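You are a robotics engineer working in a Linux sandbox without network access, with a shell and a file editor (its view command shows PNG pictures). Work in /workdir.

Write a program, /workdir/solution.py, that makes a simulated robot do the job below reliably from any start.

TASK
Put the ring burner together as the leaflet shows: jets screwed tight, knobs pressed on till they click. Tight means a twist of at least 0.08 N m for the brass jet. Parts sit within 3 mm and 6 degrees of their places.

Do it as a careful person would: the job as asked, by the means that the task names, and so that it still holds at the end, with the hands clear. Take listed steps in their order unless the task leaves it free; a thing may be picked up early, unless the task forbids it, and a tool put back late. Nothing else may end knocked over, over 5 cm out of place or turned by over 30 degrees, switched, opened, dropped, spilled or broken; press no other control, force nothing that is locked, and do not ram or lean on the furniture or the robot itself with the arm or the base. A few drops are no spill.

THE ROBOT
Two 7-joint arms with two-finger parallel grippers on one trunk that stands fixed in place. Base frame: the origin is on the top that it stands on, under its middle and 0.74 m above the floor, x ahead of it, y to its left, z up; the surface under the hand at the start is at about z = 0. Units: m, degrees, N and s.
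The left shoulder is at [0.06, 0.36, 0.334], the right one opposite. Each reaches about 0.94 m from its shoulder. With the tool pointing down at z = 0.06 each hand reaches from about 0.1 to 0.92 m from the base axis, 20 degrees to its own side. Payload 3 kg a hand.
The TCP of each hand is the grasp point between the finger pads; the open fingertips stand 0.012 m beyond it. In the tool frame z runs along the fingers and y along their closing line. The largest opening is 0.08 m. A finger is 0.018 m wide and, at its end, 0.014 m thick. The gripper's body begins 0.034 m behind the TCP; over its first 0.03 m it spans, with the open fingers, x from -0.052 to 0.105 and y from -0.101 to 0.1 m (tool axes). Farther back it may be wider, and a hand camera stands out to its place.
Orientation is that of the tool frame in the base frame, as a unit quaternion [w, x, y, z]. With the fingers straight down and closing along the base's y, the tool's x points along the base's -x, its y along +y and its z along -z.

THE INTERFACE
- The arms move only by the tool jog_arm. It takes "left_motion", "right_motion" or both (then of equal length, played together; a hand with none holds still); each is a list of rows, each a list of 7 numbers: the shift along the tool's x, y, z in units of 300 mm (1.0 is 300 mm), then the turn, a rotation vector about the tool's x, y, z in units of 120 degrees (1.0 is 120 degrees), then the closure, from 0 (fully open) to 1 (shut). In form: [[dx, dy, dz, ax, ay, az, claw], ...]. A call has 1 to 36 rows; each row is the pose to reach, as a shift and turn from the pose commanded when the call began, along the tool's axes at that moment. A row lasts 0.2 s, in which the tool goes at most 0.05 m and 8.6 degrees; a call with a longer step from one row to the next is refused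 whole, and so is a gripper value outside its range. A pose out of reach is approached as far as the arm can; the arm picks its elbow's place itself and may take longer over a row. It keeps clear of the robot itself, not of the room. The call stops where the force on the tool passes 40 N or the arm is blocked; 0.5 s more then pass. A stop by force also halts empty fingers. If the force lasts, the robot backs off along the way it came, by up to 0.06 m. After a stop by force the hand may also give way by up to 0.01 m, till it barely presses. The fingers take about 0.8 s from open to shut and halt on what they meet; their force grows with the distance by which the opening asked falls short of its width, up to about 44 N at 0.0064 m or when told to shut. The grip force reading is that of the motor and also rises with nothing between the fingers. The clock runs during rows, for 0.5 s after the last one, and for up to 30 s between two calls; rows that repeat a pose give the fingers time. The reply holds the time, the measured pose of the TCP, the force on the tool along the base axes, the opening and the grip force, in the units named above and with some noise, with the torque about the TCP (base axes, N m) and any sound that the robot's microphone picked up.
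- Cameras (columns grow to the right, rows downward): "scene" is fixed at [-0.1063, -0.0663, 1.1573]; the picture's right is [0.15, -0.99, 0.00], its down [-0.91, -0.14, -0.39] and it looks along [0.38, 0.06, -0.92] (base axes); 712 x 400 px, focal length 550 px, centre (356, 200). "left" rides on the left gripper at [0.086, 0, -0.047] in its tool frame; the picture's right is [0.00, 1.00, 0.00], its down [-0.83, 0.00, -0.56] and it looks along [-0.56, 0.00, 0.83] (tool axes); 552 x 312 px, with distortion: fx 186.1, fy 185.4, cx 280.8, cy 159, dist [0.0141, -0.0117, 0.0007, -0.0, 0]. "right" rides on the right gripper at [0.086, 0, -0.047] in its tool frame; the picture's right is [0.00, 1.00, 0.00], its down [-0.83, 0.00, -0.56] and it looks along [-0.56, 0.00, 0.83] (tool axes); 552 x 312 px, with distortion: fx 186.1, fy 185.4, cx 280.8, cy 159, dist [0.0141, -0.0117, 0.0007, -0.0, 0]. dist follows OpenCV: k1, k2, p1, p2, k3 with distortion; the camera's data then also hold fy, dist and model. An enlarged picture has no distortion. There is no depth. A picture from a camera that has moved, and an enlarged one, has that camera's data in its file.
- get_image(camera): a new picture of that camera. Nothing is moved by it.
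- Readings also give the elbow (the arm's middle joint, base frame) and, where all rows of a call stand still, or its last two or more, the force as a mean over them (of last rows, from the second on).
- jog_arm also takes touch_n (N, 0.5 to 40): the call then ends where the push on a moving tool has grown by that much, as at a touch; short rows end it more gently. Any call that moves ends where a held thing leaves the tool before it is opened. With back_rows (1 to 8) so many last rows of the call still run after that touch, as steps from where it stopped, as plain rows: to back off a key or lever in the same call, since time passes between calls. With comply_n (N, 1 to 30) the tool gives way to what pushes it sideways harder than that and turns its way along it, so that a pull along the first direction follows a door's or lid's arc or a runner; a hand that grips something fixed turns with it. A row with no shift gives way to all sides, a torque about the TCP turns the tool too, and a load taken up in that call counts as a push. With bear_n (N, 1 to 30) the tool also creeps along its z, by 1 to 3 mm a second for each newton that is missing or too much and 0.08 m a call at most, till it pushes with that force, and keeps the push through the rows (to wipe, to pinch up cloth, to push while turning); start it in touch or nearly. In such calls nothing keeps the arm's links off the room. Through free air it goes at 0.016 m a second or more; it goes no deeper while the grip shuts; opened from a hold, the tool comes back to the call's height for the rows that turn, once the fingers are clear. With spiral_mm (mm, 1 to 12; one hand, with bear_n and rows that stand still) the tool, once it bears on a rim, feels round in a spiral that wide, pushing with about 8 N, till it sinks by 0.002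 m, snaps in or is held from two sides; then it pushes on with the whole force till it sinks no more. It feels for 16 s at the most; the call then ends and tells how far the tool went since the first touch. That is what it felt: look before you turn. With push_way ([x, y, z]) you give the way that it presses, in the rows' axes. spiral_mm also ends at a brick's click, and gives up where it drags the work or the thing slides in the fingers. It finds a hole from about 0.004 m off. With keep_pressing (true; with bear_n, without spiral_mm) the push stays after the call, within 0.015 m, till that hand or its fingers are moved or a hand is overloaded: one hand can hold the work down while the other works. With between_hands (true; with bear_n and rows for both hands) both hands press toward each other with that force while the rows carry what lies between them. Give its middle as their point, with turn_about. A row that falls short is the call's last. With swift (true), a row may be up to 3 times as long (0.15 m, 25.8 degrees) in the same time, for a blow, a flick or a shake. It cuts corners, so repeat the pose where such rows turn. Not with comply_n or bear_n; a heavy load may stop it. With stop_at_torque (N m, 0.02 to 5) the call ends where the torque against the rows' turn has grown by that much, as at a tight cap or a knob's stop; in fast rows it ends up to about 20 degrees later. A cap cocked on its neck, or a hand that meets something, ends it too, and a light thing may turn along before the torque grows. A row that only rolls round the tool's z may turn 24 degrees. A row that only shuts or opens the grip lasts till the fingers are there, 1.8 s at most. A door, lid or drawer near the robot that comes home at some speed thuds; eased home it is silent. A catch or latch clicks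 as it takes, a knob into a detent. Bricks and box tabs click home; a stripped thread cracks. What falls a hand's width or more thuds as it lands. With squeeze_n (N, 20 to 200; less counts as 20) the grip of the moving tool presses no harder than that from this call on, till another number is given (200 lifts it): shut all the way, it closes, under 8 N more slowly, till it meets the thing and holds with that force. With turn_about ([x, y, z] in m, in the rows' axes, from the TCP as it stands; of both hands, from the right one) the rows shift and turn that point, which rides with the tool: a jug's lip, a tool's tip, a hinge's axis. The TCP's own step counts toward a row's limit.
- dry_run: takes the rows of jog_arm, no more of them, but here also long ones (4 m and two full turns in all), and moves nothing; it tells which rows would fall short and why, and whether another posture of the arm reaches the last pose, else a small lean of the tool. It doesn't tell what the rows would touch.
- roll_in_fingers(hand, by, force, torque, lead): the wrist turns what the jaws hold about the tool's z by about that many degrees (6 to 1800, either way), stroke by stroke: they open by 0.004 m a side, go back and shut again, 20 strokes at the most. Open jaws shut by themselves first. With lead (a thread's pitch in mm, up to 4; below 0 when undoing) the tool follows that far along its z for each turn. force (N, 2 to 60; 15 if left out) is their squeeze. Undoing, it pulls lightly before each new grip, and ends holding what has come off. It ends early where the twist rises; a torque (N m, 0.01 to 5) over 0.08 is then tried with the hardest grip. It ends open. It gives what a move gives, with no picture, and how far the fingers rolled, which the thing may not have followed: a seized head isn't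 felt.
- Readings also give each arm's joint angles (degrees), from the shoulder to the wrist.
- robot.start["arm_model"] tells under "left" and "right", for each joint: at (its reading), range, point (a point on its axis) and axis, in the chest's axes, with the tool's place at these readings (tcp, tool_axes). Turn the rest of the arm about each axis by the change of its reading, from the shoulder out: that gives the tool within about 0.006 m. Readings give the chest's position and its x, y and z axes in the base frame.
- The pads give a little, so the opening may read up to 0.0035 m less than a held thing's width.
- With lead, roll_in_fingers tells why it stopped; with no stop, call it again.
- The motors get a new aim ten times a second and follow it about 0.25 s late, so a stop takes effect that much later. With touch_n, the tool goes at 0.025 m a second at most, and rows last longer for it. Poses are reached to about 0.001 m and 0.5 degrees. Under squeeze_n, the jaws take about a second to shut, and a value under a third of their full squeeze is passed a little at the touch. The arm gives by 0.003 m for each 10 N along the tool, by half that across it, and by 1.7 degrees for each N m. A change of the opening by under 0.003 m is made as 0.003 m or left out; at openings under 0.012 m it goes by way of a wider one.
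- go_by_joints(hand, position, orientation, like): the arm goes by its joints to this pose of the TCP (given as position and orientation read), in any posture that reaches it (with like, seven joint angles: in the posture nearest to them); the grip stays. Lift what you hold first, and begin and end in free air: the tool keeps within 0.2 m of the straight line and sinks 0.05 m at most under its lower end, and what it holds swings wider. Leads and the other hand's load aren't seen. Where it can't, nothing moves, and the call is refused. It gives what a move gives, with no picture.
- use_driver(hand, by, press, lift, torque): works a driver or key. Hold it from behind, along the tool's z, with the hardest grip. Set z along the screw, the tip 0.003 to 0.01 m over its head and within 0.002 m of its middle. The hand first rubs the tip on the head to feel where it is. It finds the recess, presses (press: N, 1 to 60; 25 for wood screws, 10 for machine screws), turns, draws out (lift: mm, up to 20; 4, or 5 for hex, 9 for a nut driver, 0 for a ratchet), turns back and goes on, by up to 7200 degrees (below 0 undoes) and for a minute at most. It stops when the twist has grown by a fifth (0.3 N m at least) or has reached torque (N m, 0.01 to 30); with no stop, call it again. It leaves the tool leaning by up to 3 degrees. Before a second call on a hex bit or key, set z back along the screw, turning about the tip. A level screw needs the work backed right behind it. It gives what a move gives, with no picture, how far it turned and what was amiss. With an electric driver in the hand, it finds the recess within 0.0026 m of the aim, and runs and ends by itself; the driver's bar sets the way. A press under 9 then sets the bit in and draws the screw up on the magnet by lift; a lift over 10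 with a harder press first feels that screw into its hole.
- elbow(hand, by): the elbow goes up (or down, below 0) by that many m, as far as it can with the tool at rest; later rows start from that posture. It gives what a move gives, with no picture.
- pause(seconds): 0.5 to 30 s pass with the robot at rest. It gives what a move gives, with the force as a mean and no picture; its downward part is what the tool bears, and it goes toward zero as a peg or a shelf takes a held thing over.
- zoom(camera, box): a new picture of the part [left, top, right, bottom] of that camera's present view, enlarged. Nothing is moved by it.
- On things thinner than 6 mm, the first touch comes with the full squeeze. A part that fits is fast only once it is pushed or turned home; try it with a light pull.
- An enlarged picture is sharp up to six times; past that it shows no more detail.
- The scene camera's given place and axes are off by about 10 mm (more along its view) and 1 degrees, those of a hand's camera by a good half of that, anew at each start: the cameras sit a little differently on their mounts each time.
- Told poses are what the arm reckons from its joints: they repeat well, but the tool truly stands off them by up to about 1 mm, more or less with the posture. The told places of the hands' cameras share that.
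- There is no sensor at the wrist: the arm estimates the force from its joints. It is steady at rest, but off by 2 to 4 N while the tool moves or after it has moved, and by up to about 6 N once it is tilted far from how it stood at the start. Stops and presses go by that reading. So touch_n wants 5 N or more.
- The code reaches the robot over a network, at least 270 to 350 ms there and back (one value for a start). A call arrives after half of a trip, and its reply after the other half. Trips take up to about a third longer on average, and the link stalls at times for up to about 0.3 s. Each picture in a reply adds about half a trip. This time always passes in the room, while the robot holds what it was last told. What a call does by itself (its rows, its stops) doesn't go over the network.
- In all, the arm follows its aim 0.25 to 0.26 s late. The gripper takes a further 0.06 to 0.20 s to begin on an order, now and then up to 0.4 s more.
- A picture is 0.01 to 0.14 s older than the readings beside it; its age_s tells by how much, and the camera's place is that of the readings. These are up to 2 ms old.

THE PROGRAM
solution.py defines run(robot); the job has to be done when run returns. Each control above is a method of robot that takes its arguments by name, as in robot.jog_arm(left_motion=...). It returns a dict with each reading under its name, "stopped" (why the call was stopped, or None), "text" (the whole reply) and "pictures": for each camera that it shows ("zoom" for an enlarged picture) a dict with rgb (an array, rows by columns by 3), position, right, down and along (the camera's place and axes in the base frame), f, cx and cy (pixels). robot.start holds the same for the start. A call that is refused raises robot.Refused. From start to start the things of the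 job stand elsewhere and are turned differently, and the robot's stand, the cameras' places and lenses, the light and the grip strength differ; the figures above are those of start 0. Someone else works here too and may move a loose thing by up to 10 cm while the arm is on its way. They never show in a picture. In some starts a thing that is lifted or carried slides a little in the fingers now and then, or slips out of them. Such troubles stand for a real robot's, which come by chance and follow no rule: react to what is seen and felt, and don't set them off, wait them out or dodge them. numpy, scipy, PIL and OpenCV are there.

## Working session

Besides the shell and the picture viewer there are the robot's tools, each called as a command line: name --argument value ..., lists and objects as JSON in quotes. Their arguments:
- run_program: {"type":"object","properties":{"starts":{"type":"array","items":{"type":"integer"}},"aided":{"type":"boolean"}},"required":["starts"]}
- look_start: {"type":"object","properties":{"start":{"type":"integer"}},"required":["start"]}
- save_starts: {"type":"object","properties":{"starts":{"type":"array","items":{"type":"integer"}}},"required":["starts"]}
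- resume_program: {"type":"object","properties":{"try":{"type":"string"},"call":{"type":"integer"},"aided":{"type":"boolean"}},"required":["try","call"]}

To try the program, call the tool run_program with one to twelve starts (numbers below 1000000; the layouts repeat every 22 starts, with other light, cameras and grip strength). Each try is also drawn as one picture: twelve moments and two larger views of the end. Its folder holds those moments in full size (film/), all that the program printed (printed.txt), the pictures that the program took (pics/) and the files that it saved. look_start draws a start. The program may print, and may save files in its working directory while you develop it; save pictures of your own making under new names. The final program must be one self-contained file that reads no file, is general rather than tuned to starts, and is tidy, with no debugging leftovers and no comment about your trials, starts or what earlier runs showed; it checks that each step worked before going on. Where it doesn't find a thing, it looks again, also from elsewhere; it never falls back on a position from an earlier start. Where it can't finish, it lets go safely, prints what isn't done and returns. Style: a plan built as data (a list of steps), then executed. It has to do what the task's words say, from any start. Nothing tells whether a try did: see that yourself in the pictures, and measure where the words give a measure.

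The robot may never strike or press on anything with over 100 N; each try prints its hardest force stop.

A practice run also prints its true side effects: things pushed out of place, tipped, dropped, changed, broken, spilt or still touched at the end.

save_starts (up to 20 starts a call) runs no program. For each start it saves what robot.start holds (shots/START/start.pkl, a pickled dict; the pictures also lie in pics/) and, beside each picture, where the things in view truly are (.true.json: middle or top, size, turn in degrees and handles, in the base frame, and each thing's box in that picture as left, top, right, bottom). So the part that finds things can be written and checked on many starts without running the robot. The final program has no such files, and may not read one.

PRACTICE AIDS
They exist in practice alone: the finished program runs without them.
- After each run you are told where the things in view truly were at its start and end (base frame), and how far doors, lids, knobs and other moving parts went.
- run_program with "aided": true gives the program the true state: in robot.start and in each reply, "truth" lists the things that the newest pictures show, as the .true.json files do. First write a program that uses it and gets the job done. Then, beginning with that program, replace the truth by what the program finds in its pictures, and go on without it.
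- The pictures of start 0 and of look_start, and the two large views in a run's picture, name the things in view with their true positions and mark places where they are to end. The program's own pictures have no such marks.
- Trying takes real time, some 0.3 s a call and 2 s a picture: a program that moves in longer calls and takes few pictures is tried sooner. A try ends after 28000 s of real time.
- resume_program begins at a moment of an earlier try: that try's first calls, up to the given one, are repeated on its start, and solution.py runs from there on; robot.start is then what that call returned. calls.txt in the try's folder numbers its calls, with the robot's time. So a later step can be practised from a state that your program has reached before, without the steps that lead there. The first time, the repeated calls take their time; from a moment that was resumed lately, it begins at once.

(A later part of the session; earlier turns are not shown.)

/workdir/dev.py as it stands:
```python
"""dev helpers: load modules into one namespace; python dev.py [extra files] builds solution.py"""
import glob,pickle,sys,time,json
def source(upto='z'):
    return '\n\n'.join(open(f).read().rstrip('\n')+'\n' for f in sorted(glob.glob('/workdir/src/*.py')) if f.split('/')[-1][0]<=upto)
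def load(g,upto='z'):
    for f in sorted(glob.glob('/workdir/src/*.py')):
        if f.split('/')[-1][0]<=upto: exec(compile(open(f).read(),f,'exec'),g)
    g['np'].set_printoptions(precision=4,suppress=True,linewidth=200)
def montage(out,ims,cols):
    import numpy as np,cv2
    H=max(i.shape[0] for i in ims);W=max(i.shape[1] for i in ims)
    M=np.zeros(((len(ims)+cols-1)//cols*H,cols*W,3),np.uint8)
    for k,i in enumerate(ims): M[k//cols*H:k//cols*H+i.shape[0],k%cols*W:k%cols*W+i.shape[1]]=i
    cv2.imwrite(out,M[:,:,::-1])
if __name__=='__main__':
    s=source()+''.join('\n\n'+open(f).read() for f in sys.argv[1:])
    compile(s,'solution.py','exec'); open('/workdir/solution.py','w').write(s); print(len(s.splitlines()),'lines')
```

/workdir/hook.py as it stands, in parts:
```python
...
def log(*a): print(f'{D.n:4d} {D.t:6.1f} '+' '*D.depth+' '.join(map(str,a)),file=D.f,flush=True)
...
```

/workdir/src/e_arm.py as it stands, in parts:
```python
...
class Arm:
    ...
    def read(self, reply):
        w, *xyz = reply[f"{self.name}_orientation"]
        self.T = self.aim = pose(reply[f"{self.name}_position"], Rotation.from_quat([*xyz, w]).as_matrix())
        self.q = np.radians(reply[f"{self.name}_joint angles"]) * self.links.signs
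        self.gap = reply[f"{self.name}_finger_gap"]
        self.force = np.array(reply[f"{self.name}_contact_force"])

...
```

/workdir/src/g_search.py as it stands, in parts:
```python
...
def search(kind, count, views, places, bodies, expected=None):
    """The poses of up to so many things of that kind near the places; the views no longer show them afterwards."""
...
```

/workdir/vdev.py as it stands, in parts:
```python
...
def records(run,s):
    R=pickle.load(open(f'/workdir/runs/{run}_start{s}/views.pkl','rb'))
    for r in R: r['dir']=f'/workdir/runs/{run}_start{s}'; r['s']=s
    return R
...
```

```bash
cd /workdir && W=150 ./lg 015 1 1 31 | tail -32; for s in 0 3 5 7 11 13 19; do echo "== $s"; W=400 ./lg 015 $s | grep -B1 'did not arrive\|REFUSED' | grep -v '^--\|! ' | awk '{k=$3$4$5$6$7; if(!(k in S)){S[k]=1; print}}' | head -5 | cut -c1-330; done
```

```text
7 15.2 = spot True (442.0 -320.3 10.4) t0.3 no truth near
7 15.2 = plan right cost 1.4 final (442.0 -320.3 24.4) tilt -0 gap 27
7 15.2 > grasp
8 17.8 . jog_ r 1 (442.0 -320.0 79.3) t0 F [1, -1, 2] g26.8 
10 21.1 . jog_ r 11 {'touch_n': 10} (442.2 -319.9 24.5) t0 F [0, -1, 1] g26.8 
11 22.3 . jog_ r 1 (442.1 -319.9 24.6) t0 F [0, -1, 1] g16.1 
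12 24.3 . jog_ r 6 (442.2 -320.3 60.1) t0 F [0, -1, -1] g16.1 
12 24.3 > bring middle jet
13 27.4 . go_b l (194.4 859.4 258.9) t0 F [-1, -1, -1] g80.0 q-28,0,-47,130,0,50,0 
14 29.6 . jog_ r 7 (442.0 -320.5 184.2) t0 F [1, 0, -1] g16.1 
15 31.6 . go_b r (379.3 -134.5 184.5) t0 F [0, 0, 0] g16.1 q34,-12,1,157,1,35,-40 
16 34.0 . jog_ r 8 (379.8 -134.5 82.6) t0 F [0, -1, 1] g16.1 
17 34.0 = held (0.4 -0.4 14.4) [ -0.1 -0.1 -57.3] no truth near
19 34.0 = seat off (0.6 -0.1 -0.0)
20 37.0 . jog_ r 1 (379.4 -134.6 82.6) t0 F [0, 0, 0] g16.1 
22 38.9 . jog_ r 4 (380.0 -134.8 64.0) t0 F [0, 0, 1] g16.1 
22 38.9 > lower middle jet
23 41.9 . jog_ r 11 {'bear_n': 10, 'push_way': [0.0, 0.0, 1.0]} (379.7 -134.7 56.5) t0 F [-2, -2, 8] g16.1 
24 124.8 . roll r {'by': 1800, 'force': 15, 'torque': 0.12, 'lead': 1.0} (379.3 -135.1 50.3) t0 F [2, -1, -1] g26.6 the twist at the wrist rose to the
24 124.8 > let_go
25 125.8 . jog_ r 1 (379.3 -135.1 50.3) t0 F [2, -1, -1] g26.6 
26 127.6 . jog_ r 5 (379.3 -134.9 72.4) t0 F [0, -1, -2] g26.6 
27 129.4 . jog_ r 5 (379.3 -135.2 112.0) t0 F [1, 0, -2] g26.6 
27 129.4 > check middle jet
29 129.4 = seat off (0.0 -0.8 -0.5)
30 129.4 = check (0.1 -0.9 -0.3) (379.5 -136.0 37.7) t0.0 no truth near
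30 129.4 > fit_part right jet
30 129.4 = plan right cost 24.6 final (487.1 -296.6 26.7) tilt 53 gap 27
31 135.0 . go_b l (194.0 860.1 259.0) t0 F [1, 0, -1] g80.0 q-28,0,-47,130,0,50,0 
31 135.0 ! the right arm has no room to rise
31 135.0 > fit_part right jet
31 135.0 = plan right cost 24.8 final (371.5 -300.2 25.7) tilt -18 gap 27
== 0
385 994.5 . jog_ r 1 (378.8 33.2 180.1) t0 F [-1, 0, 2] g53.0 
386 994.5 REFUSED go_by_joints it found no way there; nothing moved
387 996.5 . go_b r (338.6 164.1 182.9) t1 F [-1, 0, 3] g53.0 q55,19,8,117,-5,44,-41 
389 998.2 . go_b r (304.3 224.1 183.0) t1 F [-1, 0, 2] g53.0 q58,25,10,108,-7,48,-42 
467 1180.2 . jog_ l 5 (292.7 412.0 154.1) t11 F [1, -1, -1] g42.1 
== 3
559 1293.4 . go_b r (508.8 -408.3 309.0) t49 F [-2, -3, -2] g9.9 q-12,-25,4,157,-84,19,-37 
560 1293.4 REFUSED go_by_joints it found no way there; nothing moved
== 5
209 618.1 . jog_ r 1 (379.0 -133.8 178.2) t1 F [-1, 0, -1] g46.0 
210 618.1 REFUSED go_by_joints it found no way there; nothing moved
211 620.3 . go_b r (350.2 66.6 191.8) t1 F [0, 0, 0] g46.0 q53,7,3,133,-1,41,-41 
213 622.2 . go_b r (293.9 163.5 189.3) t1 F [-1, 0, 0] g46.0 q66,15,0,121,0,45,-43 
216 627.0 . jog_ r 6 (212.6 244.0 177.4) t1 F [-1, 0, 0] g46.0 right hand out of reach, approached as far as the arm can: row 2 (row 2: the arm would meet the other arm; short by 0.013 m and 0.0 degrees)
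== 7
158 436.6 . jog_ r 10 (377.5 -359.5 88.5) t30 F [2, 0, 2] g26.7 right hand out of reach, approached as far as the arm can: row 9 (row 9: the arm would meet the robot's body; short by 0.012 m and 0.0 degrees)
160 441.2 . jog_ r 2 (377.7 -359.5 88.6) t30 F [3, 0, 2] g26.7 right hand out of reach, approached as far as the arm can: row 1 (row 1: the arm would meet the robot's body; short by 0.008 m and 0.0 degrees)
166 454.8 . jog_ r 2 (377.6 -359.5 88.6) t30 F [3, 0, 2] g26.7 right hand out of reach, approached as far as the arm can: row 1 (row 1: the arm would meet the robot's body; short by 0.008 m and 0.0 degrees)
330 770.8 . go_b r (580.5 -209.0 259.8) t1 F [1, -1, 2] g53.9 q5,5,12,124,-1,53,-18 
331 770.8 REFUSED go_by_joints it found no way there; nothing moved
== 11
92 328.8 . jog_ r 10 (356.1 -426.0 106.2) t20 F [1, -1, -1] g26.2 stopped in row 8 (right hand): the arm was blocked (arm near the robot's body); the commanded pose is now the measured one stops so far: 1 stopped in row 8 (right hand): the arm was blocked (arm near the robot's body); the commanded pose is now the measured one
455 1107.3 . jog_ l 4 (380.5 -234.3 155.7) t0 F [-1, 0, -2] g63.0 stops so far: 1
572 1306.1 . jog_ l 5 (379.0 -234.9 175.1) t0 F [-2, 1, 1] g58.8 stops so far: 1
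== 13
509 1278.3 . go_b r (210.9 125.5 191.2) t7 F [0, 2, 0] g79.7 q57,4,16,140,2,30,-115 
510 1278.3 REFUSED go_by_joints it found no way there; nothing moved
511 1280.7 . go_b r (158.5 173.5 199.9) t18 F [-1, 0, 0] g79.7 q57,6,22,141,-1,16,-148 
514 1282.7 . go_b r (142.5 183.4 203.7) t21 F [2, 0, 0] g79.7 q57,6,24,141,-3,12,-156 
516 1284.7 . jog_ r 4 (126.8 192.0 207.1) t24 F [0, 0, 0] g79.7 
== 19
290 892.8 . jog_ r 5 (168.4 244.3 184.9) t30 F [2, -2, 0] g46.0 
291 892.8 REFUSED go_by_joints it found no way there; nothing moved
292 894.6 . go_b r (162.0 237.9 169.7) t21 F [0, 0, 0] g46.0 q36,27,43,120,5,34,-80 
294 896.1 . go_b r (160.9 236.4 172.9) t18 F [1, 0, 0] g46.0 q42,25,37,118,5,39,-86 
296 897.6 . jog_ r 3 (160.1 236.2 177.8) t16 F [-1, -2, 0] g46.0 right hand out of reach, approached as far as the arm can: row 2 (row 2: the arm would meet the other arm; short by 0.004 m and 2.0 degrees)
```

```bash
cd /workdir && python - <<'EOF'
exec(open('/workdir/vdev.py').read())
r=records('015',1)[-1]; print(r['tag'],np.degrees(r['q']).round())
EOF
echo; W=150 ./lg 015 11 450 456; W=150 ./lg 015 11 568 573; echo; W=130 ./lg 015 3 | grep -A400 'fit_part pan support 4' | grep '= plan\|= spot\|go_b r\|!' | head -30
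```

```text
check [ 83.   2. -47. 158.   3.  21. 117.]

451 1098.3 . jog_ l 4 (380.1 -235.0 109.0) t0 F [-1, -1, 0] g54.9 stops so far: 1
451 1098.3 > lower cup
452 1101.5 . jog_ l 11 {'bear_n': 10, 'push_way': [0.01, 0.01, 1.0]} (380.2 -235.6 98.8) t0 F [-1, 2, 9] g54.9 stops so far: 1
452 1101.5 > let_go
453 1103.7 . jog_ l 1 (380.3 -235.6 98.8) t0 F [0, 0, 0] g63.0 stops so far: 1
454 1105.7 . jog_ l 5 (380.0 -234.5 116.1) t0 F [-1, 1, -1] g63.0 stops so far: 1
455 1107.3 . jog_ l 4 (380.5 -234.3 155.7) t0 F [-1, 0, -2] g63.0 stops so far: 1
455 1107.3 ! the left arm did not arrive (out of reach)
455 1107.3 ! the left arm did not arrive (out of reach)
455 1107.3 > fit_part cup
455 1107.3 = plan left cost 2.6 final (380.8 -236.1 99.2) tilt -0 gap 66
456 1109.6 . go_b r (194.1 -859.7 259.1) t0 F [1, -1, 1] g50.8 q-42,0,-33,130,0,50,0 stops so far: 1
568 1297.2 . jog_ l 4 (379.7 -234.8 125.3) t0 F [-2, 1, -2] g54.6 stops so far: 1
568 1297.2 > lower flame cap
569 1300.1 . jog_ l 10 {'bear_n': 10, 'push_way': [0.0, 0.0, 1.0]} (380.2 -236.0 118.1) t0 F [-2, 1, 6] g54.6 stops so far: 1
569 1300.1 > let_go
570 1302.2 . jog_ l 1 (380.0 -236.1 118.1) t0 F [-2, 0, 0] g58.8 stops so far: 1
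571 1304.1 . jog_ l 5 (379.0 -235.3 135.4) t0 F [-3, 0, 0] g58.8 stops so far: 1
572 1306.1 . jog_ l 5 (379.0 -234.9 175.1) t0 F [-2, 1, 1] g58.8 stops so far: 1
572 1306.1 ! the left arm did not arrive (out of reach)
572 1306.1 ! the left arm did not arrive (out of reach)
572 1306.1 > fit_part flame cap
572 1306.1 = plan none
572 1306.1 ! the fingers can't get at a flame cap
572 1306.1 > fit_part flame cap
572 1306.1 > take_stock
573 1311.0 . go_b r (193.9 -859.9 259.5) t0 F [1, -1, 1] g48.3 q-43,0,-32,130,0,50,0 stops so far: 1

633 1442.2 = plan right cost 12.7 final (298.7 -399.9 91.1) tilt -31 gap 20
636 1455.5 . go_b r (326.6 -399.4 185.5) t31 F [2, -1, 1] g20.1 q-58,-25,54,157,14,70,-200 
643 1471.8 . go_b r (315.8 -400.9 232.1) t15 F [-1, -2, 1] g79.8 q-11,-36,4,166,0,65,-8 
644 1471.8 = spot False (291.2 -399.5 9.8) t0.1 err (0.4 0.5 -0.1) true tilt 0
644 1471.8 = plan right cost 13.1 final (294.2 -399.5 90.7) tilt -30 gap 20
647 1485.8 . go_b r (321.7 -399.6 185.3) t30 F [0, -3, 2] g20.5 q-47,-22,42,158,10,69,-196 
654 1501.6 . go_b r (312.2 -399.5 232.0) t15 F [0, -2, 0] g80.2 q-11,-37,3,167,0,65,-8 
655 1501.6 = spot False (291.4 -399.7 9.8) t0.1 err (0.7 0.4 -0.2) true tilt 0
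655 1501.6 = plan right cost 13.1 final (294.4 -399.6 90.6) tilt -30 gap 20
658 1515.5 . go_b r (321.6 -399.4 185.4) t30 F [0, -2, 1] g20.1 q-48,-22,43,158,10,69,-197 
665 1531.6 . go_b r (312.6 -399.9 232.2) t15 F [1, -2, 0] g80.2 q-11,-37,3,167,0,65,-8 
666 1531.6 = spot False (291.4 -399.0 9.7) t0.2 err (0.7 0.7 -0.3) true tilt 0
666 1531.6 = plan right cost 13.1 final (294.4 -399.3 90.6) tilt -30 gap 20
669 1546.2 . go_b r (321.9 -399.1 184.8) t30 F [0, -3, 2] g20.1 q-52,-23,48,158,12,69,-199 
676 1562.3 . go_b r (312.2 -398.8 232.5) t15 F [1, -2, 1] g80.2 q-11,-37,3,167,0,66,-8 
677 1562.3 = spot False (291.0 -399.2 9.7) t0.2 err (0.3 0.6 -0.3) true tilt 0
677 1562.3 = plan right cost 13.1 final (294.1 -399.5 90.5) tilt -30 gap 20
680 1576.0 . go_b r (321.1 -399.8 185.4) t30 F [2, -3, 1] g20.1 q-47,-22,42,158,10,69,-197 
687 1592.2 . go_b r (312.2 -399.4 232.2) t15 F [0, -1, 0] g79.4 q-10,-37,3,167,0,65,-8 
688 1592.2 = spot False (291.0 -399.3 9.6) t0.1 err (0.3 0.6 -0.4) true tilt 0
688 1592.2 = plan right cost 13.1 final (294.1 -399.5 90.4) tilt -30 gap 20
691 1605.9 . go_b r (321.3 -399.3 185.4) t30 F [0, -3, 1] g20.5 q-47,-22,43,158,10,69,-196 
698 1622.3 . go_b r (311.8 -399.0 232.5) t15 F [2, -3, 1] g79.8 q-10,-37,3,167,0,66,-8 
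699 1622.3 = spot False (291.2 -399.5 9.4) t0.1 err (0.5 0.5 -0.5) true tilt 0
699 1622.3 = plan right cost 13.1 final (294.3 -399.6 90.3) tilt -30 gap 20
699 1622.3 ! the pan support is not seen the same way twice
699 1622.3 = plan right cost 19.1 final (294.3 -399.6 90.3) tilt -30 gap 20
702 1643.0 . go_b r (321.4 -399.7 185.1) t30 F [1, -3, 1] g20.1 q-48,-22,43,158,10,69,-197 
709 1659.1 . go_b r (312.4 -399.2 232.7) t15 F [0, -1, 1] g80.2 q-10,-37,3,167,0,66,-8 
710 1659.1 = spot False (291.4 -399.5 9.4) t0.1 err (0.7 0.4 -0.6) true tilt 0
```

```bash
cd /workdir && python - <<'EOF'
import re,glob,numpy as np
for s in (0,3,7,11,13):
    L=open(f'runs/015_start{s}/log.txt').read().split('\n'); out=[]
    for i,l in enumerate(L):
        if '> let_go' in l:
            P=[np.array(list(map(float,re.search(r'\(([-\d. ]+)\) t',x).group(1).split()))) for x in L[i-1:i+4] if ' . ' in x]
            if len(P)==4 and 'bear' in L[i-1]:
                F=re.search(r'F \[.*?, .*?, (.*?)\]',L[i-1]).group(1)
                out.append(f"{L[i-1].split()[4]}F{F}:{P[1][2]-P[0][2]:.1f},{np.linalg.norm(P[2]-P[1])-22:.1f}")
    print(s,' '.join(out))
EOF
W=170 ./lg 015 0 | grep -A400 'fit_part left tube' | grep '= plan\|= spot\|touch_n\|!\|> grasp\|= held\|jog_ . 1 ' | head -44
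```

```text
0 rF8:-0.1,-2.5 rF1:0.8,0.3 rF7:0.0,-2.2 rF10:-0.1,-3.2 lF6:-0.1,-3.8 rF6:0.1,-3.8 rF11:-0.1,-3.4 rF9:-0.1,-2.2
3 rF9:-0.1,-3.6 rF10:-0.1,-1.9 lF9:-0.1,-3.1 rF10:-0.1,-3.6 lF6:-0.1,-4.2 rF4:0.2,-2.8 rF10:0.0,-3.1 rF8:0.0,-2.3 rF12:0.0,-2.7 rF7:-0.1,-1.3
7 lF9:0.0,-3.8 rF9:0.0,-2.3 rF7:0.0,-2.7 rF10:0.0,-3.1 rF4:0.0,-2.8 rF4:0.1,-3.4 rF10:-0.1,-2.9 rF6:-0.1,-2.7 rF12:0.0,-1.9 rF8:0.0,-3.1
11 rF7:0.3,-2.8 rF10:0.0,-3.4 rF10:-0.1,-3.5 lF9:0.0,-4.7 lF8:-0.1,-4.5 lF4:-0.2,-4.3 rF4:0.2,-2.8 lF6:0.0,-4.7 rF8:0.0,-2.7
13 rF9:-0.1,-3.2 rF10:0.0,-3.3
235 645.7 = plan right cost 110.6 final (204.4 253.6 33.0) tilt -30 gap 73
238 654.0 . jog_ r 1 (379.2 -103.8 182.9) t0 F [-1, 0, 1] g72.2 
241 659.0 = spot True (174.3 265.0 27.2) t90.5 err (-0.6 -0.5 -0.1) true tilt 90
241 659.0 = plan right cost 108.7 final (203.7 253.6 32.1) tilt -30 gap 73
241 659.0 > grasp
242 663.4 . jog_ r 1 (196.4 226.6 79.7) t30 F [-1, 1, 3] g72.2 
244 664.8 . jog_ r 1 (196.7 227.3 79.7) t30 F [-1, 0, 3] g72.2 
245 665.8 . jog_ r 1 (196.7 227.3 79.8) t30 F [-1, 0, 3] g72.2 
245 665.8 ! the fingers did not get round the tube
245 665.8 ! the fingers did not get round the tube
245 665.8 = plan right cost 111.0 final (203.7 253.6 32.1) tilt 30 gap 73
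251 679.4 = spot True (174.4 264.5 26.4) t90.5 err (-0.7 -1.7 -0.8) true tilt 90
251 679.4 = plan right cost 109.5 final (203.4 252.4 31.4) tilt 30 gap 73
251 679.4 > grasp
252 684.7 . jog_ r 1 (196.2 225.8 78.6) t30 F [-1, 1, 2] g72.2 
254 686.0 . jog_ r 1 (196.3 225.9 78.7) t30 F [-1, 2, 1] g72.2 
255 687.0 . jog_ r 1 (196.3 225.9 78.7) t30 F [-1, 1, 2] g72.2 
255 687.0 ! the fingers did not get round the tube
255 687.0 ! the fingers did not get round the tube
255 687.0 = plan right cost 116.9 final (203.4 252.4 31.4) tilt -30 gap 73
261 700.8 = spot True (173.9 264.5 27.3) t90.8 err (-0.8 -0.4 -0.2) true tilt 90
261 700.8 = plan right cost 116.8 final (203.9 255.0 37.1) tilt -15 gap 73
266 711.7 = spot True (174.3 264.7 27.3) t90.6 err (-0.6 -1.1 -0.1) true tilt 90
266 711.7 = plan right cost 117.1 final (203.6 253.0 32.1) tilt 30 gap 73
272 727.5 = spot True (174.4 264.4 26.3) t90.4 err (-0.7 -1.8 -0.8) true tilt 90
272 727.5 = plan right cost 120.3 final (203.5 252.3 31.3) tilt -29 gap 73
278 744.0 = spot True (174.5 264.9 27.1) t90.3 err (-0.4 -0.8 -0.1) true tilt 90
278 744.0 = plan right cost 117.0 final (203.8 253.3 32.1) tilt 30 gap 73
284 759.4 = spot True (174.2 264.2 26.2) t90.4 err (-0.9 -2.0 -1.0) true tilt 90
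284 759.4 = plan right cost 120.3 final (203.2 252.2 31.2) tilt -29 gap 73
290 775.9 = spot True (174.4 264.9 27.1) t90.3 err (-0.5 -0.7 -0.1) true tilt 90
290 775.9 = plan right cost 117.0 final (203.7 253.4 32.1) tilt 30 gap 73
290 775.9 ! the tube is not seen the same way twice
290 775.9 = plan right cost 120.0 final (203.7 253.4 35.1) tilt 30 gap 73
296 794.2 = spot True (174.5 264.2 26.2) t90.4 err (-0.6 -2.0 -1.0) true tilt 90
296 794.2 = plan right cost 117.0 final (203.6 252.2 32.7) tilt 30 gap 73
296 794.2 > grasp
297 799.7 . jog_ r 1 (196.3 225.8 80.4) t30 F [-2, 2, 2] g72.2 
299 801.0 . jog_ r 1 (196.3 225.8 80.5) t30 F [-2, 2, 2] g72.2 
300 802.0 . jog_ r 1 (196.3 225.8 80.5) t30 F [-2, 2, 2] g72.2 
300 802.0 ! the fingers did not get round the tube
300 802.0 ! the fingers did not get round the tube
300 802.0 = plan left cost 117.7 final (203.2 251.0 33.3) tilt 45 gap 73
304 814.6 . jog_ l 1 (194.3 860.2 259.5) t0 F [0, -1, 1] g72.5 
```

```bash
cd /workdir; wc -l src/*.py; ps aux | grep python | head
```

```text
  289 src/a_geometry.py
   56 src/b_shapes.py
  117 src/c_kinematics.py
  281 src/d_vision.py
  126 src/e_arm.py
  220 src/f_room.py
  141 src/g_search.py
  204 src/h_moves.py
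  392 src/i_job.py
   72 src/j_plan.py
 1898 total
agent     1308  0.0  0.0   4320  2684 ?        S    01:29   0:00 grep python
```

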